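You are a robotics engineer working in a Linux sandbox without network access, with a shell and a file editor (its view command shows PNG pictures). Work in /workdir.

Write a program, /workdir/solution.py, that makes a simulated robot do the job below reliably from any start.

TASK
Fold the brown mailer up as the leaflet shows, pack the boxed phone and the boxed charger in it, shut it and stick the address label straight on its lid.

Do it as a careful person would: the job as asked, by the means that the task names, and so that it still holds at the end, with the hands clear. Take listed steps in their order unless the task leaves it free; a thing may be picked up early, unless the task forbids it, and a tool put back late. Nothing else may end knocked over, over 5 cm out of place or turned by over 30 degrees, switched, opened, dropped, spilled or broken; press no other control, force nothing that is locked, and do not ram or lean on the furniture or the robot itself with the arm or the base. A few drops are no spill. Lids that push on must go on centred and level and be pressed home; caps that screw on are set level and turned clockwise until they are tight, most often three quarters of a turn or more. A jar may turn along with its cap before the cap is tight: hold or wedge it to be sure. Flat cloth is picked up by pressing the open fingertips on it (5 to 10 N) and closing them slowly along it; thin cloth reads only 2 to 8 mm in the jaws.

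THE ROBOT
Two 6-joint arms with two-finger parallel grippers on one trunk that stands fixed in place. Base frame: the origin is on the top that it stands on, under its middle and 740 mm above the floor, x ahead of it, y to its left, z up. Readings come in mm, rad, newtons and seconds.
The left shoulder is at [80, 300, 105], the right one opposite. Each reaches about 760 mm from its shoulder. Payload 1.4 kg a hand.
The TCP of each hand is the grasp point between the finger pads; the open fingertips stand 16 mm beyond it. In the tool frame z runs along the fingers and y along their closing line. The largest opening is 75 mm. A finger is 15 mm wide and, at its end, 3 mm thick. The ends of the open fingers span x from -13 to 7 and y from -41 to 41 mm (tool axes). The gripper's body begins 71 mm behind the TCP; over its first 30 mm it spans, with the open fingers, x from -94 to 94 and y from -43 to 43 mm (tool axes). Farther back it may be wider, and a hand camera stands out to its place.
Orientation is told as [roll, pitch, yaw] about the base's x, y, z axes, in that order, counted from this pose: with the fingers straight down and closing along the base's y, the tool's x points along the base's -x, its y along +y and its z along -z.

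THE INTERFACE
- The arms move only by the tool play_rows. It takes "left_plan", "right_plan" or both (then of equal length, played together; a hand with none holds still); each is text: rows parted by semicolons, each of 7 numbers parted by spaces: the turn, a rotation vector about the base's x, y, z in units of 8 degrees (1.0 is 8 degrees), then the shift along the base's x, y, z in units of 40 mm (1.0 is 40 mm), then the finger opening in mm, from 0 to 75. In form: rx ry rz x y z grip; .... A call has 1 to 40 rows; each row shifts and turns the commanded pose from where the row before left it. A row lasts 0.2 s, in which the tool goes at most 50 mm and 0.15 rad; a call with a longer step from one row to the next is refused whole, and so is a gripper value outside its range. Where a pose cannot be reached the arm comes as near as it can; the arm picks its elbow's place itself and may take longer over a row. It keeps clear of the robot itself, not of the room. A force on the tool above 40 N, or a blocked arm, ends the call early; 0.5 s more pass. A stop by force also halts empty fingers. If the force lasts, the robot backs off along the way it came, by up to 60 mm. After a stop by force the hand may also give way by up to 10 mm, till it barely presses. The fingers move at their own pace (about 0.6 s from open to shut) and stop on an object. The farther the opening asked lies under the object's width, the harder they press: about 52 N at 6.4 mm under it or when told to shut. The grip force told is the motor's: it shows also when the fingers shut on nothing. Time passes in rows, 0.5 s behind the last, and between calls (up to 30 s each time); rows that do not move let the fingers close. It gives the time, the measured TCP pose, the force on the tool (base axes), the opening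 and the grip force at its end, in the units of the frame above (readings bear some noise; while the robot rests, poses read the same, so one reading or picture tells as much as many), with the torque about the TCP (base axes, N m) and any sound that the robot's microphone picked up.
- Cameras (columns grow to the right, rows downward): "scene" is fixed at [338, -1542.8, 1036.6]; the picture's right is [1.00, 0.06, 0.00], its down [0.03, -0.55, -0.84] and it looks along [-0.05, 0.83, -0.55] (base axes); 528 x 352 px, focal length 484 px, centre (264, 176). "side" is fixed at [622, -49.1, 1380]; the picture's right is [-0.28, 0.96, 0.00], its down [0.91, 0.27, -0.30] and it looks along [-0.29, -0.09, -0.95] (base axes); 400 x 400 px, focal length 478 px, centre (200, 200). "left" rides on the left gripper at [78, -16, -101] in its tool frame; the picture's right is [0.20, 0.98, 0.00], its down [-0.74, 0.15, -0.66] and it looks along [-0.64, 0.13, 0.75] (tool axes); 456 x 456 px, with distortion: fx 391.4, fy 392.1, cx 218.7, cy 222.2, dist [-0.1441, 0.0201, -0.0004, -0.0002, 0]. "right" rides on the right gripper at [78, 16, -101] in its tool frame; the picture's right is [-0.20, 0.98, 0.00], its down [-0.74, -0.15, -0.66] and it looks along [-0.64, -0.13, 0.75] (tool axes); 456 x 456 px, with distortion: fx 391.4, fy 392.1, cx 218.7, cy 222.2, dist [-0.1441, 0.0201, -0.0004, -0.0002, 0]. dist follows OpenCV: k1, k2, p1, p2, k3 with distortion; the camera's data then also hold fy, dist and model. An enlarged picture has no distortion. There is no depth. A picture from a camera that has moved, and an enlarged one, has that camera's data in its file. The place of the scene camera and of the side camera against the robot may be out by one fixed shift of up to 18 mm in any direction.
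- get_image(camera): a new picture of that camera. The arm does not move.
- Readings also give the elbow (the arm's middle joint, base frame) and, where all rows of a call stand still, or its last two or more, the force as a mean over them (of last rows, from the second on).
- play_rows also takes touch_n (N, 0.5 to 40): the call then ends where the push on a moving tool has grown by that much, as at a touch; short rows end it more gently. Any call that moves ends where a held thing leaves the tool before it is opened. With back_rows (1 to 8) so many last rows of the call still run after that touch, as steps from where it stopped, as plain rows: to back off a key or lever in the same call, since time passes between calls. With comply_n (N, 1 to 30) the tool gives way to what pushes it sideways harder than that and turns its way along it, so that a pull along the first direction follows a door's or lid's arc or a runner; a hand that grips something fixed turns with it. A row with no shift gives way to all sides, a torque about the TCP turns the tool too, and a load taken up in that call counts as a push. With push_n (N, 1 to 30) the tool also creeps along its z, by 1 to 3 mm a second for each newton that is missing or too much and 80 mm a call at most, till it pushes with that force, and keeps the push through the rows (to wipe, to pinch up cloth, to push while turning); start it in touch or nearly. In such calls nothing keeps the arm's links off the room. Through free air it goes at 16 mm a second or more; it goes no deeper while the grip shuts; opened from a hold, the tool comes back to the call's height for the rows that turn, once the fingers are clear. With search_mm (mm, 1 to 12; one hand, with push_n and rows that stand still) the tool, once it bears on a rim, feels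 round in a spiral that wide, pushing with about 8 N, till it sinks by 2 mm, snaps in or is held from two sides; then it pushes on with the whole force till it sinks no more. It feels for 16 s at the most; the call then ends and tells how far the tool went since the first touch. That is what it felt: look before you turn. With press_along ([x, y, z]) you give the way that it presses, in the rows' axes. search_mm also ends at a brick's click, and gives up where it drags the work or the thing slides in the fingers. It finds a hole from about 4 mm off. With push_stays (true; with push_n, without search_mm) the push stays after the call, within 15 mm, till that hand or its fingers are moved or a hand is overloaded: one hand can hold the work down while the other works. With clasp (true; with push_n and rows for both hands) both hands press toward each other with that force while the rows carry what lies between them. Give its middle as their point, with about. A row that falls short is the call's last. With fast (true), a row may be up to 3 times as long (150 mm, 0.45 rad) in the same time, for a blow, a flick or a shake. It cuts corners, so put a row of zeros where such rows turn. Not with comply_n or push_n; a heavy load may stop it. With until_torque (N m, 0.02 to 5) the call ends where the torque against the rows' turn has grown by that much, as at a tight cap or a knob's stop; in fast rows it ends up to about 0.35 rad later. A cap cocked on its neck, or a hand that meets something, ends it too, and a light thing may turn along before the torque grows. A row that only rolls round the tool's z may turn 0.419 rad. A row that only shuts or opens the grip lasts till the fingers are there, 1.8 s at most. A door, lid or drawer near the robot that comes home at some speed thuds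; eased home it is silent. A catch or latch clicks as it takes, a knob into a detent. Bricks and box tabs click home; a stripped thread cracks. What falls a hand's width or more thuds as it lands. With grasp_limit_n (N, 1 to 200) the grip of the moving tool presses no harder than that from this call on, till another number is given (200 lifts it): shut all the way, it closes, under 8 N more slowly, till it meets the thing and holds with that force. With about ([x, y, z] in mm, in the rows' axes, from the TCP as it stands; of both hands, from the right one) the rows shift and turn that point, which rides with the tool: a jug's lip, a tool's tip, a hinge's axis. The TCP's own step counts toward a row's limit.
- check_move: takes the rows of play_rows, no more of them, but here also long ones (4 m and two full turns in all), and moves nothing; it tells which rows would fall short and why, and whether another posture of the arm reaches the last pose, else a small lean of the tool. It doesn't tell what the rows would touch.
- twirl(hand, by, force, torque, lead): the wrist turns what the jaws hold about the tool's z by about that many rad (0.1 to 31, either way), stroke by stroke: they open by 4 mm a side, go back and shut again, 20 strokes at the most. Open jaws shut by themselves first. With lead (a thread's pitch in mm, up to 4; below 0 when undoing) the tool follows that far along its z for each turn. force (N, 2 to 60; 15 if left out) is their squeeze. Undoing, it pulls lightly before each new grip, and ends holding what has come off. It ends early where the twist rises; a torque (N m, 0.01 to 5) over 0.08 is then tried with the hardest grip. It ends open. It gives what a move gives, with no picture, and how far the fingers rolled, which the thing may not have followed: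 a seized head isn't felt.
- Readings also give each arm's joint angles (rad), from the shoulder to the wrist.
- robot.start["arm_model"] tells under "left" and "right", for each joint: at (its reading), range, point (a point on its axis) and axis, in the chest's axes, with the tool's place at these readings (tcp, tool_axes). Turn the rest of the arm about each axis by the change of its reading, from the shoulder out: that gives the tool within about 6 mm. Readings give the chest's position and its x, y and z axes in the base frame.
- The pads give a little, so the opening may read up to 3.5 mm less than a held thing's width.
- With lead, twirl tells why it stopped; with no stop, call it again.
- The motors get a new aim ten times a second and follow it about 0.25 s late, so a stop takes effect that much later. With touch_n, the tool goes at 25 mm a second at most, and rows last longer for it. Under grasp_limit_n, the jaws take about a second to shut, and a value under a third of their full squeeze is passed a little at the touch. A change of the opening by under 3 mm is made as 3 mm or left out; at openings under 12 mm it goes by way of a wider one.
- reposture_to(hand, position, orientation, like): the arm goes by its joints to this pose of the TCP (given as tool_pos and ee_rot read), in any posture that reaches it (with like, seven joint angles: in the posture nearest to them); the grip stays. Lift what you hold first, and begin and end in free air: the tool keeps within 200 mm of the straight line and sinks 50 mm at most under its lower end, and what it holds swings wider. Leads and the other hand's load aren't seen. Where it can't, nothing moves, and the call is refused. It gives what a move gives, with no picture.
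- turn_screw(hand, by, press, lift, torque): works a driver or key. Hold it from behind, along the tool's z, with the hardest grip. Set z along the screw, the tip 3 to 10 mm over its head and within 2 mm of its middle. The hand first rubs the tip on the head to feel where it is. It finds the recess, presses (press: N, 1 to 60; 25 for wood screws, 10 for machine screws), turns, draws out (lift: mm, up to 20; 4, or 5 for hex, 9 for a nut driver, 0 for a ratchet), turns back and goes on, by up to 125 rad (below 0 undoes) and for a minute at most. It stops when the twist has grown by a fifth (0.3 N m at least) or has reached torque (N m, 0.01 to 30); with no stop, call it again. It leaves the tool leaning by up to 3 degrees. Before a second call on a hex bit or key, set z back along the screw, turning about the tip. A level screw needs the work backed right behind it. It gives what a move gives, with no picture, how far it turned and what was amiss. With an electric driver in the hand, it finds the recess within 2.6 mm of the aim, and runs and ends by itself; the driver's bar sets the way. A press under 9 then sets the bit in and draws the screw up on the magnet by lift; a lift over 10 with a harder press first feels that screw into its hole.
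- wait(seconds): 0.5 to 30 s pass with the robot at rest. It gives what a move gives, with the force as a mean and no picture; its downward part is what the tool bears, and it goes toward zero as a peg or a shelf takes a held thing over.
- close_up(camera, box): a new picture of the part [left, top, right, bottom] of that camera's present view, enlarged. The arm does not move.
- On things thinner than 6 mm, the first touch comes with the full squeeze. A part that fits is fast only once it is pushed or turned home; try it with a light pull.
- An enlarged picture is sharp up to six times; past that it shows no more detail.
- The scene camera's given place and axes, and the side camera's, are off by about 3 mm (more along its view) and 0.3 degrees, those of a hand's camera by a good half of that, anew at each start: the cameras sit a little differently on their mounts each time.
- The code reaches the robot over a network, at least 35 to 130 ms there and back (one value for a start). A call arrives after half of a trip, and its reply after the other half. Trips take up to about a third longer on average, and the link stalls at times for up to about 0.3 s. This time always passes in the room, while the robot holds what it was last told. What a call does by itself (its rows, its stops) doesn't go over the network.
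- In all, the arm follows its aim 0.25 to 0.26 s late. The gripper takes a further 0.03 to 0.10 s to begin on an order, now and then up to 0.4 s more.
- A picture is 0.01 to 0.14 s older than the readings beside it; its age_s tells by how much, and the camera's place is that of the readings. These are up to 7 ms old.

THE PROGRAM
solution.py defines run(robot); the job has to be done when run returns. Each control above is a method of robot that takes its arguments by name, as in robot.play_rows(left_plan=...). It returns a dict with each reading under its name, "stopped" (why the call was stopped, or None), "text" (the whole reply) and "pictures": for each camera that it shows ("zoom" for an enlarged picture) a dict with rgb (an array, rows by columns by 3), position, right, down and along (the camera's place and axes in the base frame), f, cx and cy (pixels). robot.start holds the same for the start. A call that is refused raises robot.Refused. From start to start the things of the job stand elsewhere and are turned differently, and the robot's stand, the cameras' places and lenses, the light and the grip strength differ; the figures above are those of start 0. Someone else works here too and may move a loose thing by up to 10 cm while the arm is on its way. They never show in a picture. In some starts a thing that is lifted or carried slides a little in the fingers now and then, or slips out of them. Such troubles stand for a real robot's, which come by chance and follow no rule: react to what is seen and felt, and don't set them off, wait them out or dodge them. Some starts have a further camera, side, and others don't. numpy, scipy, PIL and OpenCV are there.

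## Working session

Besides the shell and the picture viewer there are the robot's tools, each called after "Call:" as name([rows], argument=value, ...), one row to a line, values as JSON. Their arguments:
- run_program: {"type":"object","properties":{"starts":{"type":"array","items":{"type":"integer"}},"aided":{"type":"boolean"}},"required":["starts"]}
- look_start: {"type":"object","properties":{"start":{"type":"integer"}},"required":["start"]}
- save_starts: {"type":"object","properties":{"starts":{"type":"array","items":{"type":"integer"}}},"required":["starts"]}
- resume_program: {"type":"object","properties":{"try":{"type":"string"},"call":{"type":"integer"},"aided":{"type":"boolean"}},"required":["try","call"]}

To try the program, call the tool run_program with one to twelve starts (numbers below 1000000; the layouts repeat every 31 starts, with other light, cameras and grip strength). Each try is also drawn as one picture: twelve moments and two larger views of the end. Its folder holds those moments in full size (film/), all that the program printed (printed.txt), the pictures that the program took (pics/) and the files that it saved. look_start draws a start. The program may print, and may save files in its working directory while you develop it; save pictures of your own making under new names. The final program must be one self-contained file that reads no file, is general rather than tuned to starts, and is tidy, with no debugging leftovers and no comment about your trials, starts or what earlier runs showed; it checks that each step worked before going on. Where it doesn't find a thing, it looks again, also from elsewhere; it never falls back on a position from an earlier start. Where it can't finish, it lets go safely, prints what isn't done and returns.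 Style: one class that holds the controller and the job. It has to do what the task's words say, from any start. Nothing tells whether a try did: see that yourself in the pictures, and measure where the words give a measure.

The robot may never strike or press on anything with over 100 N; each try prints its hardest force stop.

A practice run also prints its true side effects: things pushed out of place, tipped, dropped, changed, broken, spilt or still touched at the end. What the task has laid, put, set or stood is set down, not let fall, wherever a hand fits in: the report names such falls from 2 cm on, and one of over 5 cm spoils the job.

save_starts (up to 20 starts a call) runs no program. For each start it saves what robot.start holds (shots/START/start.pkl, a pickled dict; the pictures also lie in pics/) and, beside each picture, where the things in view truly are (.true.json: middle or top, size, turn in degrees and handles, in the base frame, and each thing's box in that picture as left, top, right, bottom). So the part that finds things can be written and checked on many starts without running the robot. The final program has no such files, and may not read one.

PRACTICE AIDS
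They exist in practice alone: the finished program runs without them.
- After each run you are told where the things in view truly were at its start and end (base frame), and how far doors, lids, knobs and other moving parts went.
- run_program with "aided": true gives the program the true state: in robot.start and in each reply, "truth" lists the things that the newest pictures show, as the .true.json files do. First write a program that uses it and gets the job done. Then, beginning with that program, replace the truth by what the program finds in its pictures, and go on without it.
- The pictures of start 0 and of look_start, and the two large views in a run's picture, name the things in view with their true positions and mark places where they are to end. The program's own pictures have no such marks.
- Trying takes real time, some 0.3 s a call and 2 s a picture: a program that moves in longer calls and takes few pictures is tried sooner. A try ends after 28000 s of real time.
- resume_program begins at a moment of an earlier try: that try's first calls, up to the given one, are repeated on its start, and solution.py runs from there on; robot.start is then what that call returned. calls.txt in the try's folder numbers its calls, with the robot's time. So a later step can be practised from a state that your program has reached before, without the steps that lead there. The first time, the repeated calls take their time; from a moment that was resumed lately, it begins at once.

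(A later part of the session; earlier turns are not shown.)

```bash
cd /workdir; ls; wc -l src/*.py; cat mk.sh; cat dev/y4.py
```

```text
__pycache__
dev
lg.sh
mk.sh
old
pics
runs
sh.sh
shots
show.sh
sim.sh
solution.py
src
start0
stp.sh
tools
view
vt.sh
   354 src/a_head.py
   222 src/b_arm.py
   129 src/c_plan.py
   197 src/d_see.py
   185 src/e_find.py
   142 src/e_look.py
   289 src/f_place.py
   202 src/g_fold.py
   266 src/h_job.py
   146 src/z_dev.py
  2132 total
#!/bin/bash
# mk.sh experiment.py [mark file]
cd /workdir; cat src/[a-y]_*.py src/z_dev.py $1 > solution.py
if [ -n "$2" ]; then echo "STATE='$(tail -1 $2)'" >> solution.py; echo "resume $(dirname $2) call $(head -1 $2)"; fi
python3 -m py_compile solution.py
PEEK=0; TRIES=7; NOSIDE=((293,-226),(270,-182),(239,-241),(249,18))
```

```bash
cd /workdir; cat src/a_head.py src/b_arm.py
```

```text
"""Folds a roll-end mailer, packs a phone and a charger in it, shuts it and labels it.

Lengths are in mm and angles in degrees; joint angles alone are in radians. Poses are 4 x 4 matrices, and most
functions also take arrays of them. The mailer's frame has its origin under the middle of its floor, X toward the
front wall and Z up. A side of the mailer is named by the sign of its Y.
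"""
import re
from contextlib import suppress
from functools import partial
from itertools import groupby, product
from types import SimpleNamespace as Record

import cv2
import numpy as np
from scipy.optimize import least_squares
from scipy.sparse import csr_matrix
from scipy.sparse.csgraph import dijkstra
from scipy.spatial import cKDTree
from scipy.spatial.distance import cdist
from scipy.spatial.transform import Rotation

HANDS = ('left', 'right')
OTHER = {'left': 'right', 'right': 'left'}
OUTWARD = {'left': 1, 'right': -1}
SIDES = (1, -1)
JOINTS = [0, 1, 3, 4, 5, 6]
TOOL_DOWN = np.diag([-1.0, 1.0, -1.0])
WORLD = np.eye(4)
TIP = np.array([-3.0, 0.0, 16.0])
SAG_PER_NM = np.array([0.0, 0.1, 0.13, 0.42, 0.55, 0.0])
BASE_LEAN = np.array([0.0, -0.85, 0.0, 4.2, 0.0, 2.4])
# How far the joints' zeros, and the turn and place of an arm's base or of a camera, may be from what the robot tells.
DOUBTS = {'joints': (0.3, 0.4, 0.6, 2.3, 1.2, 2.3), 'base': (0.1, 0.1, 0.01, 1.2, 1.2, 1.2),
          'hand camera': (0.2, 0.2, 0.2, 1.7, 1.7, 1.7), 'fixed camera': (0.3, 0.3, 0.3, 12, 12, 12)}
GIVE_PER_N = 0.3
# Costs of a way to do a step: one that is taken without a search for a better place, and one that is never taken.
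GOOD, HOPELESS = 7.0, 40.0

# The hand as balls (x, y, z, radius) in the tool's frame: one shut finger, from its tip back, and the rest.
FINGER = np.array([(1, 2, 12, 4), (-2, 3, -2, 7), (0, 6, -18, 8), (-24, 5, -18, 6), (-2, 10, -36, 10),
                   (-24, 10, -36, 10), (-44, 8, -36, 8), (-6, 14, -58, 13), (-32, 14, -58, 13), (-58, 14, -60, 13),
                   (-84, 14, -64, 12)], float)
PALM = np.array([(x, y, -83, 13) for x in (-5, -31, -57, -83) for y in (-31, 31)]
                + [(-44, 0, z, 30) for z in (-100, -125, -150, -175)]
                + [(-82, 0, -105, 17), (-5, 0, -88, 15)] + [(x, 0, -119, 10) for x in (12, 32, 52)], float)
HAND_CAMERA = (83.0, 16.0, -112.0, 18.0)

SIZES = {'phone': (135.0, 56.0, 18.0), 'charger': (80.0, 46.0, 20.0), 'feeder': (118.0, 120.0, 75.0),
         'label': (90.0, 60.0, 75.0), 'stuck label': (90.0, 60.0, 66.0)}
LABEL_ON_FEEDER, LABEL_ASIDE = 38.0, 20.0
PEEL = [(5, 0, 12), (5, 0, 27), (15, 0, 47), (35, 0, 70)]

CARD = 3.0
# Each panel: parent, a point of its crease, the axis that folds it inward, and its outline in the flat blank.
PANELS = {
    'floor': (None, None, None, [(66.4, 108.2), (-66.4, 108.2), (-66.4, -108.2), (66.4, -108.2)]),
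    'front': ('floor', (66.4, 0), (0, -1), [(66.4, -105), (129.3, -105), (129.3, -11), (119, -4), (119, 4),
                                            (129.3, 11), (129.3, 105), (66.4, 105)]),
    'back': ('floor', (-66.4, 0), (0, 1), [(-66.4, 105), (-129.3, 105), (-129.3, -105), (-66.4, -105)]),
    'lid': ('back', (-129.3, 0), (0, 1), [(-129.3, 97), (-259, 97), (-259, -97), (-129.3, -97)]),
    'flap': ('lid', (-259, 0), (0, 1), [(-259, 92.5), (-296, 92.5), (-310, 86), (-315.7, 72),
                                        (-315.7, -72), (-310, -86), (-296, -92.5), (-259, -92.5)]),
}
EAR = [(69.3, 104.8), (127, 104.8), (125, 141.7), (111.3, 167), (69.3, 167)]
INNER_END = [(60.7, 238.5), (47, 238.5), (46, 241.5), (24, 241.5), (23, 238.5)]
for sign in SIDES:
    PANELS.update({(part, sign): (parent, (0, sign * crease), (sign, 0), [(x, sign * y) for x, y in outline][::sign])
                   for part, parent, crease, outline in (
        ('front ear', 'front', 104.8, EAR),
        ('back ear', 'back', 104.8, [(-x, y) for x, y in EAR[::-1]]),
        ('wing', 'lid', 96.4, [(-132.4, 96.4), (-134, 105), (-138, 114.6), (-146, 124), (-157, 133),
                               (-186, 150.7), (-233, 150.7), (-252, 96.4)]),
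        ('outer', 'floor', 108.2, [(67.9, 108.2), (67.9, 171.2), (-67.9, 171.2), (-67.9, 108.2)]),
        ('rim', ('outer', sign), 171.2, [(63.6, 171.2), (63.6, 178), (-63.6, 178), (-63.6, 171.2)]),
        ('inner', ('rim', sign), 178.0, [(63.6, 178), *INNER_END, *[(-x, y) for x, y in INNER_END[::-1]],
                                         (-63.6, 178)]))})
HINGES = list(PANELS)[1:]
RANGES = {'front': (0, 140), 'back': (0, 120), 'lid': (-60, 92), 'flap': (-60, 125), 'front ear': (-80, 140),
          'back ear': (-80, 140), 'wing': (-15, 140), 'outer': (0, 90), 'rim': (0, 99), 'inner': (0, 110)}
LEAST, MOST = np.transpose([(-np.inf, np.inf)] * 3 + [RANGES.get(name) or RANGES[name[0]] for name in HINGES])
WALLS = {1: 'front', -1: 'back'}
LID = ['lid', 'flap', ('wing', 1), ('wing', -1)]
SHUT = {'lid': 90, 'flap': 90}
FRONT = ['front', ('front ear', 1), ('front ear', -1)]
BACK = ['back', ('back ear', 1), ('back ear', -1), *LID]

# Steps of colour across an edge, as weights of the logarithms of red, green and blue that make them about one.
BRIGHT = np.full(3, 1 / 3)
BROWN = np.array([1.5, -1.0, -0.5]) / 0.2
TEAL = np.array([-1.0, 1.0, 0.0]) / 0.3
BLUE = np.array([-1.0, 0.0, 1.0]) / 0.6
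CREAM = BRIGHT / 0.6 + np.array([0.5, 0.5, -1.0]) / 0.25
# The top of each thing: lines with its inside to their left, the step of colour across them, and whether the sides
# below them have the top's colour.
LOOKS = {
    'phone': [([(-42, -28), (67.5, -28), (67.5, 28), (-42, 28)], BRIGHT / 0.4, False),
              ([(-42, 28), (-67.5, 28), (-67.5, -28), (-42, -28), (-42, 28)], TEAL, False)],
    'charger': [([(40, -23), (40, 23), (-40, 23), (-40, -23), (40, -23)], BLUE, True)],
    'label': [([(15, 30), (-45, 30), (-45, -30), (15, -30)], BRIGHT / 0.9, False),
              ([(25, -30), (45, -30), (45, 30), (25, 30)], BRIGHT / 0.45, False),
              ([(0, 60), (-97, 60), (-97, -60), (0, -60)], -BRIGHT / 0.6, True)],
    'stuck label': [([(45, -30), (45, 30), (-45, 30), (-45, -30), (45, -30)], -BROWN, False)]}


def vec(*values):
    return np.stack(np.broadcast_arrays(*values), -1).astype(float)


def norm(vector):
    return np.linalg.norm(vector, axis=-1)


def unit(vector):
    return np.asarray(vector, float) / np.maximum(norm(vector), 1e-9)[..., None]


def sin(degrees):
    return np.sin(np.radians(degrees))


def cos(degrees):
    return np.cos(np.radians(degrees))


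def wrap(degrees, period=360.0):
    return (degrees + period / 2) % period - period / 2


def bearing(vector):
    return np.degrees(np.arctan2(vector[..., 1], vector[..., 0]))


def short_of(values, least):
    return np.maximum(0, least - values)


def grid(*axes):
    """Every combination of the axes' values, one to a row."""
    return vec(*np.meshgrid(*axes, indexing='ij')).reshape(-1, len(axes))


def rotation(vector):
    """The rotation matrix of a rotation vector."""
    vector = np.radians(vector)
    return Rotation.from_rotvec(vector.reshape(-1, 3)).as_matrix().reshape(*vector.shape, 3)


def rotation_vector(matrix):
    axes = matrix[..., :3, :3]
    return np.degrees(Rotation.from_matrix(axes.reshape(-1, 3, 3)).as_rotvec()).reshape(axes.shape[:-1])


def pose(axes, place=(0, 0, 0)):
    matrix = np.zeros(np.broadcast_shapes(np.shape(axes)[:-2], np.shape(place)[:-1]) + (4, 4))
    matrix[..., :3, :3], matrix[..., :3, 3], matrix[..., 3, 3] = axes, place, 1
    return matrix


def shift(offset):
    return pose(WORLD[:3, :3], offset)


def raised(matrix, height):
    return shift(vec(0, 0, height)) @ matrix


def rotate(matrix, vector):
    return (matrix[..., :3, :3] @ np.asarray(vector, float)[..., None])[..., 0]


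def turn(vector, centre):
    """The motion that turns by a rotation vector about a point."""
    axes = rotation(vector)
    return pose(axes, centre - rotate(axes, centre))


def flat_pose(x, y, yaw):
    return pose(rotation(vec(0, 0, yaw)), vec(x, y, 0))


def yaw_of(matrix):
    return bearing(matrix[..., :2, 0])


def inverse(matrix):
    axes = np.swapaxes(matrix[..., :3, :3], -1, -2)
    return pose(axes, -rotate(axes, matrix[..., :3, 3]))


def apply(matrix, points):
    """Where each pose takes a point, or each of a row of points."""
    place = matrix[..., :3, 3] if np.ndim(points) == 1 else matrix[..., None, :3, 3]
    return np.asarray(points, float) @ np.swapaxes(matrix[..., :3, :3], -1, -2) + place


def between(first, last, part):
    part = np.asarray(part, float)[..., None]
    axes = rotation(part * rotation_vector(last @ inverse(first))) @ first[:3, :3]
    return pose(axes, first[:3, 3] + part * (last - first)[:3, 3])


def tool_axes(camera, lean=0.0, roll=0.0):
    """Axes of a tool whose camera is at the given bearing.

    With lean the fingers point away from the camera's side, with roll they swing along their closing line.
    """
    return rotation(vec(0, 0, camera + 180)) @ rotation(vec(0, -lean, 0)) @ rotation(vec(roll, 0, 0)) @ TOOL_DOWN


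def tip_pose(axes, place, point=TIP):
    """The pose of the TCP that puts a point of the tool at a place."""
    return pose(axes, place - rotate(axes, point))


def pitched_axes(side, lean, pitch):
    """Axes of a tool that closes along X with its camera to one side of the mailer, pitched to point toward -X."""
    return rotation(vec(0, pitch, 0)) @ tool_axes(90 * side, lean)


def rolled_axes(lean, roll):
    """Axes of a tool that closes along Y with its camera to the mailer's front, rolled to point toward -Y."""
    return rotation(vec(-roll, 0, 0)) @ tool_axes(0, lean)


def axes_along(fingers, camera):
    return np.array([camera, np.cross(fingers, camera), fingers]).T


def wall_point(end, angle, radius, y, behind=0.0):
    """A point of the front or the back wall folded by an angle, or so far behind its outer face."""
    return vec(end * (66.4 + radius * cos(angle) + behind * sin(angle)), y,
               CARD / 2 + radius * sin(angle) - behind * cos(angle))


def lid_point(rise, short, above):
    """A point over the lid, so far short of its end, when it rises at an angle from the upright back wall."""
    return vec(-66.4, 0, 64.5) + rotate(rotation(vec(0, -rise, 0)), (129.7 - short, 0, above))


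def flap_point(rise, curl, radius, above=CARD / 2, short=0.0):
    """A point over the flap, when that is folded by `curl` on the rising lid."""
    return lid_point(rise, short, 0) + rotate(rotation(vec(0, curl - rise, 0)), (radius, 0, above))


def backed(matrix, distance):
    return matrix @ shift((0, 0, -distance))


def panel_poses(folds):
    """The motions that take the panels from the flat blank to their folded places."""
    creases, axes = (np.array([(*PANELS[name][k], z) for name in HINGES]) for k, z in ((1, CARD / 2), (2, 0)))
    turns = np.moveaxis(turn(axes * vec(*[folds.get(name, 0.0) for name in HINGES])[..., None], creases), -3, 0)
    poses = {'floor': np.broadcast_to(WORLD, turns[0].shape)}
    for name, fold in zip(HINGES, turns):
        poses[name] = poses[PANELS[name][0]] @ fold
    return poses


def unpack(state):
    """The pose and the folds that a row of numbers stands for."""
    return flat_pose(*state.T[:3]), dict(zip(HINGES, state.T[3:]))


def block(frame, low, high):
    """An obstacle: the pose of a cuboid's middle, with its half sizes for a last row."""
    matrix = frame @ shift(np.add(low, high) / 2)
    matrix[..., 3, :3] = np.subtract(high, low) / 2
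    return matrix


def gaps(balls, blocks):
    """The distance from each ball to the nearest block, below zero within it."""
    beyond = abs((balls[..., None, :, :3] - blocks[..., None, :3, 3]) @ blocks[..., :3, :3]) - blocks[..., 3:, :3]
    x, y, z = np.moveaxis(beyond, -1, 0)
    outside = np.sqrt(np.maximum(x, 0) ** 2 + np.maximum(y, 0) ** 2 + np.maximum(z, 0) ** 2)
    return (outside + np.minimum(np.maximum(np.maximum(x, y), z), 0)).min(-2) - balls[..., 3]


def apart(balls, others):
    """How far two sets of balls are from each other; the robot wants more room between the thick parts."""
    first, second = balls[..., :3], others[:, :3]
    squares = (first ** 2).sum(-1)[..., None] + (second ** 2).sum(-1) - 2 * first @ second.T
    radii = balls[..., 3:] + others[:, 3] + 8 + 10 * ((balls[..., 3:] > 15) & (others[:, 3] > 15))
    return (np.sqrt(np.maximum(squares, 0)) - radii).min((-1, -2))


def stop(place, axes, give=(0, 0, 0), folds=None, opening=0.0, point=TIP, firm=0.0, then=None):
    """Where a point of the tool is to be in the mailer's frame, while the mailer has these folds.

    `give` holds the turns about the tool's own axes that count as little. A `firm` stop is made slowly, with the
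    command up to that far ahead of the loaded tool. `then` is called with the task once the tool is there.
    """
    return Record(place=np.array(place, float), axes=axes, give=np.array(give, float), folds=folds or {},
                  opening=opening, point=np.array(point, float), firm=firm, then=then)


def astride(first, second, axes, **more):
    """A stop with a fingertip at each of two points, to which the tool tilts from its given axes."""
    span = second - first
    tilt = np.cross(unit(span * (1, 1, 0)), (0, 0, 1)) * bearing(vec(norm(span[:2]), span[2]))
    return stop((first + second) / 2, rotation(tilt) @ axes, (0, 12, 0), opening=min(75, norm(span)), **more)


def brace(spot, play=(20, 40), axes=None, force=21, skip=(), start=0):
    """How the other hand holds the mailer from a given stop on: within `play` of a spot, with one of some axes."""
    if axes is None:
        axes = tool_axes(*grid(range(0, 360, 30), (0, 12, 24, 36), (-14, 0, 14)).T)
    return Record(spot=vec(*spot), play=vec(*play, 0), axes=axes, force=force, skip=skip, start=start)


def way(stops, skip=(), hold=None, cost=0.0, result=None, hands=HANDS, fetch=None, until=None, loose=False):
    """One way to do a step: a hand's stops, the panels that it may touch, and the folds that it should leave.

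    The stops from `until` on are only planned: they must stay possible, but wait for a new look. A `loose` way
    doesn't hold the mailer, which may then slide or rock toward its front.
    """
    return Record(stops=stops, skip=skip, hold=hold, cost=cost, result=result or {}, hands=hands, fetch=fetch,
                  until=until, loose=loose)


def eye_of(picture):
    return pose(np.array([picture['right'], picture['down'], picture['along']]).T, picture['position'])


def require(condition, failure):
    if not condition:
        raise RuntimeError(failure)


def six_numbers(matrix):
    return np.r_[rotation_vector(matrix), matrix[:3, 3]]


def from_six(numbers):
    return pose(rotation(numbers[:3]), numbers[3:])


def along_lines(corners, spacing):
    """Evenly spaced points on a chain of lines, and the lines' directions there."""
    corners = vec(*np.transpose(corners), 0)
    pairs = [(a + (b - a) * (k + 0.5) / count, unit(b - a)) for a, b in zip(corners, corners[1:])
             for count in [int(round(norm(b - a) / spacing))] for k in range(count)]
    return np.swapaxes(pairs, 0, 1)


def hidden(eye, rays, balls):
    """Whether each ray from an eye meets a ball."""
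    distance = norm(balls[..., :3] - eye)
    width = np.where(distance > 1.5 * balls[..., 3], (balls[..., 3] + 5) / distance, 0)
    return (unit(balls[..., :3] - eye) @ unit(rays).T > np.sqrt(short_of(width ** 2, 1))[..., None]).any(-2)


# This hold stands in the rising lid's way, which bends the lid back and leaves the mailer open to the hands.
LID_BRACE = brace((33, 0, 7), (5, 30), pitched_axes(*grid(SIDES, (0, 12), [14]).T), skip=BACK)


class MailerJob:
    """The controller of both arms, what they see, and the job."""

    def __init__(self, robot):
        self.robot = robot
        self.failures = (RuntimeError, ValueError, LookupError, cv2.error, robot.Refused)
        self.reading = robot.start
        self.arms = {hand: self.arm_geometry(robot.start['arm_model'][hand]) for hand in HANDS}
        self.cameras = dict(robot.start['pictures'])
        self.fixed_cameras = [camera for camera in ('side', 'scene') if camera in self.cameras]
        self.errors = {part: np.zeros(6) for part in (*product(HANDS, ('joints', 'base', 'hand camera')),
                                                      *product(self.fixed_cameras, ['fixed camera']))}
        self.grip = {hand: np.clip(self.opening(hand), 0, 75) for hand in HANDS}
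        self.aim, self.sent, self.heard = {}, {}, ''
        self.anchor(*HANDS)
        self.hand_camera = {hand: inverse(self.read_pose(hand)) @ eye_of(self.cameras[hand]) for hand in HANDS}
        self.sheet = self.flat_sheet()
        self.box, self.edge, self.wall = None, np.inf, self.arms['left'].foot[1] + 120
        self.folds = dict.fromkeys(HINGES, 0.0)
        self.last_seen, self.fast, self.tones, self.backdrop = None, set(), {}, []
        self.things, self.held, self.label_place, self.finished = {}, None, None, set()
        self.random = np.random.default_rng(0)

    # ---------------------------------------------------------------- kinematics

    def arm_geometry(self, model):
        """The arm's axes and links in the posture nearest to the model's that points the tool straight down."""
        chest = np.array(self.reading['chest position'])
        arm = Record(at=np.array(model['at'])[JOINTS], range=np.array(model['range'])[JOINTS].T,
                     point=np.array(model['point'])[JOINTS] + chest, axis=unit(np.array(model['axis'])[JOINTS]))
        home = vec(0, *arm.at[1:3], np.pi - arm.at[1:3].sum(), np.pi / 2, 0)
        links = self.links(arm, home)
        arm.rest = arm.at
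        arm.at, arm.axis, arm.point = home, rotate(links, arm.axis), rotate(links, arm.point) + links[:, :3, 3]
        arm.tool = links[5] @ pose(rotation(rotation_vector(np.array(model['tool_axes']).T)), model['tcp'] + chest)
        arm.foot, wrist = arm.point[0] * [1, 1, 0], vec(*arm.point[5, :2], arm.point[4, 2])
        arm.plane = [complex(x - arm.foot[0], z) for x, _, z in (*arm.point[1:4], wrist)]
        arm.wrist = apply(inverse(arm.tool), wrist)
        arm.sense = np.sign([arm.axis[0, 2], 1, 1, 1, arm.axis[4, 0], arm.axis[5, 2]])
        return arm

    @staticmethod
    def links(arm, joints):
        links = turn(arm.axis * np.degrees(joints - arm.at)[..., None], arm.point)
        for j in range(1, 6):
            links[..., j, :, :] = links[..., j - 1, :, :] @ links[..., j, :, :]
        return links

    def forward(self, hand, joints):
        return self.links(self.arms[hand], joints)[..., 5, :, :] @ self.arms[hand].tool

    def solve(self, hand, target):
        """The joint angles of a pose, and by how many degrees they stay within their ranges."""
        arm = self.arms[hand]
        wrist = apply(target, arm.wrist) - arm.foot
        heading = np.arctan2(wrist[..., 1], wrist[..., 0])
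        axes = target[..., :3, :3] * np.diag(TOOL_DOWN)
        level = (axes[..., 0, :] + 1j * axes[..., 1, :]) * np.exp(-1j * heading)[..., None]
        pitch = np.arctan2(level[..., 2].real, axes[..., 2, 2])
        swing = -np.arcsin(np.clip(level[..., 2].imag, -1, 1))
        spin = np.arctan2(level[..., 0].imag, level[..., 1].imag)
        shoulder, elbow, knuckle, centre = arm.plane
        upper, fore = elbow - shoulder, knuckle - elbow
        span = norm(wrist[..., :2]) + 1j * wrist[..., 2] + (knuckle - centre) * np.exp(-1j * pitch) - shoulder
        cosine = (abs(span) ** 2 - abs(upper) ** 2 - abs(fore) ** 2) / (2 * abs(upper) * abs(fore))
        bend = np.angle(fore / upper) + np.arccos(np.clip(cosine, -1, 1))
        lift = -np.angle(span / (upper + fore * np.exp(-1j * bend)))
        joints = arm.at + arm.sense * vec(heading, lift, bend, pitch - lift - bend, swing, spin)
        low, high = self.limits(hand)
        room = np.degrees(np.minimum(joints - low, high - joints).min(-1))
        return joints, np.min([room, 100 * (0.95 - cosine), self.unfolded(joints)], 0)

    def limits(self, hand):
        return self.arms[hand].range + np.radians(self.errors[hand, 'joints'])

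    @staticmethod
    def unfolded(joints):
        """By how many degrees the elbow may bend further before the hand meets its own arm."""
        return 169 - np.degrees(joints[..., 2] + joints[..., 3] / 2)

    def sag(self, hand, joints):
        """How far the arm's own weight bends each joint beyond its reading."""
        arm = self.arms[hand]
        links, point = self.links(arm, joints), arm.point
        middles = np.array([point[0], (point[1] + point[2]) / 2, (point[2] + point[3]) / 2 + [40, 0, 0], point[4],
                            point[5] + [0, 0, 20], point[5] + [-5, 0, -50]])
        borne = np.triu(np.ones((6, 6))) * vec(0, 1.3, 0.9, 0.45, 0.35, 0.7) * 9.81e-3
        lever = (borne @ (rotate(links, middles) + links[..., :3, 3])
                 - borne.sum(1)[:, None] * (rotate(links, point) + links[..., :3, 3]))
        return SAG_PER_NM * np.cross(lever, rotate(links, arm.axis))[..., 2]

    def correction(self, hand, joints):
        """The motion from where the TCP reads at these joint angles to where it truly is.

        The joints' offsets turn the tool in its resting posture, but don't shift it there.
        """
        arm, offsets = self.arms[hand], np.radians(self.errors[hand, 'joints'])
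        bent, base = joints + offsets + np.radians(self.sag(hand, joints)), BASE_LEAN + self.errors[hand, 'base']
        true, read, true_rest, read_rest = self.forward(hand, np.array([bent, joints, arm.rest + offsets, arm.rest]))
        return shift(base[3:] - (true_rest - read_rest)[:3, 3]) @ turn(base[:3], arm.foot) @ true @ inverse(read)

    # ---------------------------------------------------------------- readings

    def joints(self, hand):
        return np.array(self.reading[hand + '_joint angles'])[JOINTS]

    def read_pose(self, hand):
        axes = Rotation.from_euler('xyz', self.reading[hand + '_ee_rot']).as_matrix()
        return pose(axes @ TOOL_DOWN, self.reading[hand + '_tool_pos'])

    def tool(self, hand):
        return self.correction(hand, self.joints(hand)) @ self.read_pose(hand)

    def tip(self, hand):
        return apply(self.tool(hand), TIP)

    def lag(self, hand):
        return apply(self.aim[hand], TIP) - self.tip(hand)

    def force(self, hand):
        return np.array(self.reading.get(hand + '_mean force', self.reading[hand + '_wrist_force']))

    def opening(self, hand):
        return self.reading[hand + '_gripper_width']

    def take(self, reply):
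        self.reading = reply
        self.heard += ' '.join(re.findall('heard:.*', reply['text']))
        if self.holds_box() and not self.grasps(self.held.hand, self.held.name):
            name, self.held = self.held.name, None
            raise RuntimeError(f'the {name} slipped from the fingers')

    def holds_box(self):
        return self.held and self.held.name != 'label'

    def grasps(self, hand, name):
        return -4.7 < self.opening(hand) - SIZES[name][1] < 4

    def free_hands(self):
        return [hand for hand in HANDS if not self.held or hand != self.held.hand]

    def wait(self, seconds):
        self.take(self.robot.wait(seconds=seconds))

    # ---------------------------------------------------------------- motion

    def anchor(self, *hands):
        """Count the next rows from where the hands have got to."""
        for hand in hands:
            self.aim[hand], self.sent[hand] = self.tool(hand), self.read_pose(hand)

    def command(self, hand, target):
        """The pose to ask for so that the TCP truly gets to the target."""
        asked = target
        for _ in range(2):
            asked = inverse(self.correction(hand, self.solve(hand, asked)[0])) @ target
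        return asked

    def row(self, hand, target, opening):
        last = self.sent[hand]
        if not np.allclose(target, self.aim[hand], atol=1e-6):
            self.sent[hand] = self.command(hand, target)
        self.aim[hand], self.grip[hand] = target, opening
        numbers = [*rotation_vector(self.sent[hand] @ inverse(last)) / 8, *(self.sent[hand] - last)[:3, 3] / 40]
        return ' '.join(f'{number:.5f}' for number in numbers) + f' {opening:.1f}'

    def move(self, hand, *path, grip=None, step=10.0, rest=0, both=False, **options):
        """Take a hand through poses in rows of `step` mm, and return whether it got to the end.

        `grip` is an opening to take at once, or a list of openings to reach along with the poses. With `both`, the
        other hand goes along as if the two were one body.
        """
        path, other = path or [self.aim[hand]], inverse(self.aim[hand]) @ self.aim[OTHER[hand]]
        grips = np.broadcast_to(self.grip[hand] if grip is None else grip, len(path))
        rows = [(self.aim[hand], self.grip[hand] if np.ndim(grip) else grips[0])]
        for target, opening in zip(path, grips):
            last, was = rows[-1]
            distance, angle = norm((target - last)[:3, 3]), norm(rotation_vector(target @ inverse(last)))
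            parts = np.linspace(0, 1, int(max(distance / step, angle / min(7, step))) + 2)[1:]
            rows += zip(between(last, target, parts), was + parts * (opening - was))
        rows = rows[1:] + rows[-1:] * rest
        for first in range(0, len(rows), 40):
            plans = {hand + '_plan': ';'.join(self.row(hand, *row) for row in rows[first:first + 40])}
            if both:
                plans[OTHER[hand] + '_plan'] = ';'.join(self.row(OTHER[hand], target @ other, opening)
                                                        for target, opening in rows[first:first + 40])
            self.take(self.robot.play_rows(**plans, **options))
            if self.reading['stopped'] or 'out of reach' in self.reading['text']:
                self.anchor(hand)
                slipped = re.search(r'row (\d+).*left the tool', self.reading['text'])
                if not slipped:
                    return False
                poses, openings = zip(*rows[first + int(slipped[1]):] or rows[-1:])
                return self.move(hand, *poses, grip=openings, step=1.2 * step, **options)
        return True

    def nudge(self, hand, offset, **options):
        return self.move(hand, shift(offset) @ self.aim[hand], **options)

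    def strain(self, hand, goal, most, grip=None, within=2.5):
        """Lead the command ahead of a loaded tool, by `most` mm at the most, until its tip is at the goal."""
        for share in (0.75, 1, 1):
            lead = share * self.lag(hand)
            if not self.move(hand, shift(lead * most / max(most, norm(lead))) @ goal, grip=grip, step=4):
                return False
            if norm(apply(goal, TIP) - self.tip(hand)) < within:
                break
        return True

    def press(self, hand, force, rows=9):
        """Bear on what lies just below the fingers, and keep bearing on it."""
        return self.move(hand, rest=rows, push_n=force, press_along=[0, 0, -1], push_stays=True)

    def rise(self, hand, height):
        self.anchor(hand)
        return self.nudge(hand, vec(0, 0, height), step=12)

    def withdraw(self, hand, distance):
        self.anchor(hand)
        return self.move(hand, backed(self.aim[hand], distance), step=12)
```

```bash
cd /workdir; cat src/c_plan.py src/d_see.py
```

```text
    # ---------------------------------------------------------------- keeping clear

    def balls(self, hand, target, joints, opening, loaded=True):
        """The hand, what it holds and its arm as balls; the first four are the ends of the fingers."""
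        arm, load = self.arms[hand], self.held.load if loaded and hand not in self.free_hands() else []
        parts = np.vstack([np.repeat(FINGER, 2, 0), PALM, vec(*HAND_CAMERA) * [1, -OUTWARD[hand], 1, 1], *load])
        finger = np.r_[np.tile(SIDES, len(FINGER)), np.zeros(len(parts) - 2 * len(FINGER))]
        parts[finger < 0, 1] *= -1
        spread = np.multiply.outer(opening, finger / 2)[..., None] * target[..., None, :3, 1]
        lift, bend, pitch = np.moveaxis(np.exp(-1j * np.cumsum((joints - arm.at)[..., 1:4, None], -2)), -2, 0)
        shoulder, elbow, knuckle, wrist = arm.plane
        upper, fore = (elbow - shoulder) * lift, (knuckle - elbow) * bend
        spots = shoulder + np.concatenate([upper * np.linspace(0.5, 1, 3),
                                           upper + fore * np.linspace(0.06 + 0.2j, 1, 6),
                                           upper + fore + (wrist - knuckle + vec(0, 62)) * pitch], -1)
        level = spots.real * np.exp(1j * arm.sense[0] * joints[..., :1])
        centres = np.concatenate([apply(target, parts[:, :3]) + spread,
                                  arm.foot + vec(level.real, level.imag, spots.imag)], -2)
        return vec(*np.moveaxis(centres, -1, 0), np.r_[parts[:, 3], np.full(spots.shape[-1], 40.0)])

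    def balls_at(self, hand, target, opening=0.0):
        return self.balls(hand, target, self.solve(hand, target)[0], opening)

    def balls_now(self, hand, loaded=True):
        return self.balls(hand, self.tool(hand), self.joints(hand), self.opening(hand), loaded)

    def room_blocks(self, skip=()):
        """The table, the robot's pole and shoulders, all that lies behind and beside it, and the things."""
        blocks = [block(WORLD, (-500, -1500, -60), (min(self.edge, 900), 1500, 0)),
                  block(WORLD, (-50, -50, 0), (50, 50, 900)), block(WORLD, (-500, -1500, 0), (-60, 1500, 500)),
                  *[block(shift(self.arms[hand].foot), (-47, -47, 0), (47, 47, 145)) for hand in HANDS],
                  block(WORLD, (-500, self.wall - 8, -300), (1500, 1500, 900))]
        if self.last_seen is None:
            return blocks + [block(WORLD, (170, -1500, 0), (900, 1500, SIZES['feeder'][2]))]
        sizes = {name: np.add(size, np.multiply((20, 20, 12), name == 'label')) for name, size in SIZES.items()}
        return blocks + [block(frame, sizes[name] * (-0.5, -0.5, 0), sizes[name] * (0.5, 0.5, 1))
                         for name, frame in self.things.items() if name not in skip]

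    def surroundings(self, box=None, folds=None, skip=()):
        """The room's blocks and the mailer's panels, as they are or as they will be."""
        box, blocks = self.box if box is None else box, self.room_blocks(skip)
        for name, panel in panel_poses({**self.folds, **(folds or {})}).items():
            if name not in skip and box is not None:
                low, high = np.min(PANELS[name][3], 0), np.max(PANELS[name][3], 0) - (25 * (name[0] == 'wing'), 0)
                blocks.append(block(box @ panel, (*low, 0), (*high, CARD)))
        return np.stack(np.broadcast_arrays(*blocks, WORLD if box is None else box)[:-1], -3)

    def trouble(self, hand, target, blocks, opening=0.0, other=None, margin=5.0):
        """Zero where the arm reaches a pose with room to spare, and the greater the less it does."""
        joints, room = self.solve(hand, target)
        balls = self.balls(hand, target, joints, opening)
        trouble = short_of(room, margin) ** 2 + (short_of(gaps(balls[..., 4:, :], blocks), margin) ** 2).sum(-1) / 4
        return trouble if other is None else trouble + short_of(apart(balls, other), margin + 4) ** 2 / 4

    def route(self, hand, first, last, blocks, opening, wary):
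        """Poses through free air from one pose to another, along which every joint turns evenly; None if none.

        A boxed thing in the hand is kept over the table where that can be done.
        """
        weight, (low, high) = np.degrees(vec(7, 7, 6, 4, 3.5, 2)), self.limits(hand)
        ends, other = np.clip(self.solve(hand, np.array([first, last]))[0], low, high), self.balls_now(OTHER[hand])

        def steps(a, b, size):
            return np.linspace(a, b, int(norm((b - a) * weight) / size) + 2)[1:]

        def clearance(joints):
            tools = self.forward(hand, joints)
            balls, inset = self.balls(hand, tools, joints, opening), np.maximum(5, self.edge - 30 - tools[:, 0, 3])
            return np.min([gaps(balls, blocks).min(-1), apart(balls, other) + 8, 6 * self.unfolded(joints),
                           *[inset] * bool(self.holds_box() and hand == self.held.hand)], 0)

        def free(a, b, margin):
            joints = steps(a, b, 18)
            near_ends = (end_gaps - 2 + 0.1 * norm((joints[:, None] - ends) * weight)).min(1)
            return (clearance(joints) >= np.minimum(margin, near_ends)).all()

        def sample():
            lifted = shift(vec(*self.random.normal(0, 60, 2), self.random.uniform(0, 220))) @ between(
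                first, last, np.clip(self.random.uniform(-0.3, 1.3), 0, 1))
            spread = self.random.normal(0, self.random.choice([0.1, 0.3, 0.6]), 6)
            return np.clip(self.solve(hand, lifted)[0] + spread, low + 0.07, high - 0.07)

        def search(margin, tries):
            if free(*ends, margin):
                return list(ends)
            trees = [[[end]] for end in ends]
            for _ in range(tries):
                joints, reached = sample(), []
                for tree in trees:
                    way = tree[norm((np.array([way[-1] for way in tree]) - joints) * weight).argmin()]
                    for end in (joints, steps(way[-1], joints, 90)[0]):
                        if free(way[-1], end, margin):
                            tree.append(way + [end])
                            reached += [tree[-1]] * (end is joints)
                            break
                if len(reached) == 2:
                    return shorten(reached[0] + reached[1][-2::-1], margin)
            return None

        def shorten(way, margin):
            for _ in range(4):
                way = way[:1] + [q for a, b in zip(way, way[1:]) for q in steps(a, b, 90)]
                short, k = way[:1], 0
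                while k < len(way) - 1:
                    k = next(n for n in range(len(way) - 1, k, -1) if n == k + 1 or free(way[k], way[n], margin))
                    short.append(way[k])
                way = short[::-1]
            return way

        end_gaps = clearance(ends)
        way = wary and search(45, 300) or search(24, 150) or search(12, 300) or search(4, 400)
        return way and [*self.forward(hand, np.vstack([steps(a, b, 42) for a, b in zip(way, way[1:])]))[:-1], last]

    def travel(self, hand, goal, grip=None, blocks=None):
        """Move a hand through free air as near to a goal as it reaches, and make up for what the arm falls short."""
        (joints, room), (low, high) = self.solve(hand, goal), self.limits(hand)
        if room < 1:
            goal = self.forward(hand, np.clip(joints, low + 0.03, high - 0.03))
        blocks = self.surroundings() if blocks is None else blocks
        grip = self.grip[hand] if grip is None else grip
        for attempt in range(3):
            self.anchor(hand)
            path = self.route(hand, self.aim[hand], goal, blocks, grip, attempt > 0)
            require(path, f'the {hand} arm finds no free way')
            if self.move(hand, *path, grip=grip, step=45):
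                self.anchor(hand)
                return norm(self.tip(hand) - apply(goal, TIP)) < 2.5 or self.move(hand, goal)
        raise RuntimeError(f'the {hand} arm was stopped on its way')

    # ---------------------------------------------------------------- pictures

    def view(self, camera, picture):
        """A picture as the logarithms of its colours, at twice its size and blank where the robot is in the way."""
        rgb, centre = picture['rgb'], vec(picture['cx'], picture['cy'])
        focal = vec(picture['f'], picture.get('fy', picture['f']))
        if 'dist' in picture:
            lens = np.array([[focal[0], 0, centre[0]], [0, focal[1], centre[1]], [0, 0, 1]])
            rgb = cv2.undistort(rgb, lens, np.array(picture['dist'], float))
        colour = cv2.resize(np.log(cv2.GaussianBlur(rgb.astype(np.float32), (0, 0), 0.7) + 6), None, fx=2, fy=2)
        view = Record(camera=camera, colour=colour, focal=2 * focal, centre=2 * centre, given=eye_of(picture),
                      joints=self.joints(camera) if camera in HANDS else None)
        view.eye = self.eye(view)
        pixels = grid(*[np.arange(4, size, 8) for size in colour.shape[:2]])[:, ::-1]
        rays = rotate(view.eye, vec(*((pixels - view.centre) / view.focal).T, 1))
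        stands = [(-z / 4, 0, z, 50 if z < 60 else 25) for z in range(0, 900, 30)]
        stands += [(*self.arms[hand].foot[:2], z, 42) for hand in HANDS for z in (10, 60, 110, 160)]
        robot = hidden(view.eye[:3, 3], rays, np.vstack([stands, *[self.balls_now(hand, False) for hand in HANDS]]))
        robot = robot.reshape(len(range(4, len(colour), 8)), -1).astype(np.uint8)
        colour[cv2.resize(robot, colour.shape[1::-1], interpolation=cv2.INTER_NEAREST) > 0] = np.nan
        colour[[0, -1]] = colour[:, [0, -1]] = np.nan
        view.tone = cv2.resize(colour @ BROWN, None, fx=0.25, fy=0.25, interpolation=cv2.INTER_AREA)
        return view

    def eye(self, view):
        """Where the camera of a view truly stood."""
        if view.camera not in HANDS:
            return view.given @ from_six(self.errors[view.camera, 'fixed camera'])
        mount = from_six(self.errors[view.camera, 'hand camera'])
        return self.correction(view.camera, view.joints) @ view.given @ mount

    def snap(self, camera):
        return self.view(camera, self.robot.get_image(camera=camera)['pictures'][camera])

    def zoom(self, camera, points, margin=30.0):
        """An enlarged view of some points by a fixed camera."""
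        picture = self.cameras[camera]
        size = np.array(picture['rgb'].shape[1::-1])
        local = apply(inverse(eye_of(picture)), points)
        pixels = picture['f'] * local[:, :2] / local[:, 2:] + (picture['cx'], picture['cy'])
        share = ((np.ptp(pixels, axis=0) / 2 + picture['f'] * margin / local[:, 2].mean()) / size).max()
        half = size * np.clip(share, 1 / 12, 1 / 2)
        middle = np.clip((pixels.min(0) + pixels.max(0)) / 2, half, size - half)
        reply = self.robot.close_up(camera=camera, box=[int(k) for k in (*middle - half, *middle + half)])
        return self.view(camera, reply['pictures']['zoom'])

    def park(self, hand, points, blocks=None, balls=None):
        """Take a hand to where it hides the least of some points from the fixed cameras, clear of blocks and balls."""
        heading, radius, height = grid(np.arange(-10, 100, 15) * OUTWARD[hand], (190, 250, 320), (170, 230, 290)).T
        places = self.arms[hand].foot + vec(radius * cos(heading), radius * sin(heading), height)
        axes = tool_axes(heading + 180, (radius + 1.6 * height - 470) / 7)
        poses = np.array([self.tool(hand), *tip_pose(axes, places)])
        joints = self.solve(hand, poses)[0]
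        shade = [hidden(eye, points - eye, self.balls(hand, poses, joints, self.grip[hand])).mean(-1)
                 for eye in (eye_of(self.cameras[camera])[:3, 3] for camera in self.fixed_cameras)]
        trouble = self.trouble(hand, poses, self.surroundings() if blocks is None else blocks, self.grip[hand],
                               self.balls_now(OTHER[hand]) if balls is None else balls, 15)
        best = np.argmin(np.dot((20, 10)[:len(shade)], shade) + norm(joints - joints[0]) / 2 + trouble / 20)
        if best:
            with suppress(RuntimeError):
                self.travel(hand, poses[best])

    def clear_view(self, points):
        for hand in HANDS:
            self.park(hand, points)

    # ---------------------------------------------------------------- outlines

    @staticmethod
    def flat_sheet():
        """Points on the edges of all panels, and a map of which panel lies at each half millimetre of the blank."""
        chart, edges = np.full((1300, 1300), 255, np.uint8), []
        for panel, (*_, corners) in enumerate(PANELS.values()):
            cv2.fillPoly(chart, [np.int32(2 * np.array(corners)[:, ::-1] + 650)], panel)
            edges += [(*point, *way, panel) for point, way in zip(*along_lines([*corners, corners[0]], 5))]
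        edges = np.array(edges)
        return Record(chart=chart, points=edges[:, :3], ways=edges[:, 3:6], panel=edges[:, 6].astype(int))

    def mailer_points(self, box=None, folds=None):
        panels = np.array(list(panel_poses({**self.folds, **(folds or {})}).values()))[self.sheet.panel]
        return apply(self.box if box is None else box, rotate(panels, self.sheet.points) + panels[:, :3, 3])

    def mailer_outline(self, view, box, folds):
        """The edges of the faces that a camera sees, with their insides to the left."""
        sheet, eye = self.sheet, view.eye[:3, 3]
        panels = box @ np.array(list(panel_poses(folds).values()))
        eyes = apply(inverse(panels), eye)
        facing = np.sign(eyes[sheet.panel, 2])
        own = panels[sheet.panel]
        flat = sheet.points + np.cross(sheet.ways, (0, 0, 1)) + vec(0, 0, CARD * (facing > 0))
        points = rotate(own, flat) + own[:, :3, 3]
        ways, sight = rotate(own, sheet.ways) * facing[:, None], unit(points - eye)

        def depths(probes):
            """How far behind each probe every panel lies in the line of sight; infinite where it does not."""
            rays = apply(inverse(panels), probes) - eyes[:, None]
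            part = (CARD / 2 - eyes[:, None, 2]) / (rays[..., 2] + 1e-9)
            hits = np.clip(2 * (eyes[:, None] + part[..., None] * rays) + 650, 0, 1299).astype(int)
            met = sheet.chart[hits[..., 0], hits[..., 1]] == np.arange(len(panels))[:, None]
            return np.where(met, (part - 1) * norm(probes - eye), np.inf)

        across = unit(np.cross(sight, ways))
        within, beyond = depths(points - 1.5 * across), depths(points + 3 * across).min(0)
        within[sheet.panel, np.arange(len(points))] = np.inf
        seen = (within.min(0) > -1) & (beyond > 8)
        return Record(points=points, ways=ways, seen=seen, tint=BROWN * np.isinf(beyond)[:, None],
                      shade=np.isfinite(beyond) / 0.3)

    @staticmethod
    def thing_outline(name, frame, view=None, spacing=5.0):
        """The edges of a thing's top; where the sides have its colour, the near edges show at their foot."""
        lines = [(*point, *way, *tint, solid) for corners, tint, solid in LOOKS[name]
                 for point, way in zip(*along_lines(corners, spacing))]
        points, ways, tint, solid = np.split(np.array(lines), (3, 6, 9), 1)
        points, ways = apply(frame, points), rotate(frame, ways)
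        near = view and solid[:, 0] * np.cross(ways, view.eye[:3, 3] - points)[:, 2] < 0
        return Record(points=points + rotate(frame, vec(0, 0, np.where(near, 0, SIZES[name][2]))), ways=ways,
                      tint=tint, seen=np.ones(len(lines), bool), shade=np.zeros(len(lines)))

    @staticmethod
    def edge_outline(*corners):
        points, ways = along_lines(corners, 8)
        return Record(points=points, ways=ways, tint=np.tile(CREAM, (len(points), 1)), seen=np.ones(len(points), bool),
                      shade=np.zeros(len(points)))

    # ---------------------------------------------------------------- matching outlines to pictures

    @staticmethod
    def project(view, points):
        local = apply(inverse(view.eye), points)
        scale = view.focal / np.maximum(local[..., 2:], 1)
        return scale * local[..., :2] + view.centre, scale

    def contrast(self, view, outline, offsets, span, motion=WORLD):
        """How well the colours step across an outline shifted outward by each offset; NaN where it isn't seen.

        Also returns the outline's pixels and the pixel step of one millimetre outward.
        """
        points = apply(motion, outline.points)
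        pixels, scale = self.project(view, points)
        ahead = unit(self.project(view, apply(motion, outline.points + outline.ways))[0] - pixels)
        outward = scale * vec(-ahead[..., 1], ahead[..., 0])
        colours = []
        for side in (-1, 0, 1):
            spots = pixels[..., None, :] + outward[..., None, :] * (
                np.array(offsets)[:, None] + side * np.maximum(span, 3 / scale[..., None, :1]))
            spots = np.clip(spots, 0, np.subtract(view.colour.shape[1::-1], 1)).astype(int)
            colours.append(view.colour[spots[..., 1], spots[..., 0]])
        strength = (((colours[0] - colours[2]) * outline.tint[:, None]).sum(-1)
                    + outline.shade[:, None] * np.ptp(np.array(colours) @ BRIGHT, axis=0))
        return np.where(outline.seen[:, None], strength, np.nan), pixels, outward

    def support(self, views, outline, slack=2.0):
        """The contrast, from 0 to 1, at each point of an outline that one of the views shows."""
        offsets = np.linspace(-slack, slack, 5)
        found = np.concatenate([self.contrast(view, outline(view), offsets, 2.0)[0].max(1) for view in views])
        return np.clip(found[np.isfinite(found)], 0, 1)

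    def search(self, views, outline, motions, span):
        """Some motions in the order of how well they take an outline to where the views show it."""
        scores = np.zeros(len(motions))
        for view in views:
            edges = outline(view)
            few = np.flatnonzero(edges.seen & (edges.shade == 0))
            edges = Record(**{key: part[few[::1 + len(few) // 60]] for key, part in vars(edges).items()})
            for first in range(0, len(motions), 2000):
                strength = self.contrast(view, edges, [0], span, motions[first:first + 2000])[0]
                scores[first:first + 2000] += np.nansum(np.clip(strength, -0.5, 1) - 0.2, (1, 2))
        return motions[np.argsort(-scores)]

    def fit(self, views, outline, spread, reaches):
        """The change, of about the given spread, that lays `outline(view, change)` on the edges in the views.

        Also returns how much the edges tell about it, as the inverse of its covariance.
        """
        change, prior = np.zeros(len(spread)), np.diag(np.asarray(spread, float) ** -2)
        for reach in reaches:
            slopes, misses, weights = [], [], []
            offsets = np.linspace(-reach, reach, 1 + 2 * min(30, int(2 * reach)))
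            for view in views:
                strength, pixels, outward = self.contrast(view, outline(view, change), offsets, max(1.5, reach / 8))
                best = (np.nan_to_num(strength) * np.exp(-0.5 * (offsets / reach) ** 2)).argmax(1)
                peak = strength[np.arange(len(best)), best]
                found = (peak > 0.35) & (np.isfinite(strength).mean(1) > 0.6)
                moved = [self.project(view, outline(view, change + 0.2 * way).points)[0] for way in np.eye(len(change))]
                slopes.append((((moved - pixels) * outward).sum(-1) / 0.2 / (outward ** 2).sum(-1).clip(1e-9)).T[found])
                misses.append(offsets[best][found])
                weights.append(np.minimum(peak[found], 1))
            slope, miss, weight = map(np.concatenate, (slopes, misses, weights))
            step = np.zeros(len(change))
            for width in np.geomspace(reach, max(1, reach / 5), 6):
                trust = weight / (1 + ((miss - slope @ step) / width) ** 2) / max(2, reach / 2) ** 2
                information = slope.T @ (slope * trust[:, None])
                step = np.linalg.solve(information + prior, slope.T @ (trust * miss) - prior @ change)
            change = change + step
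        return change, information
```

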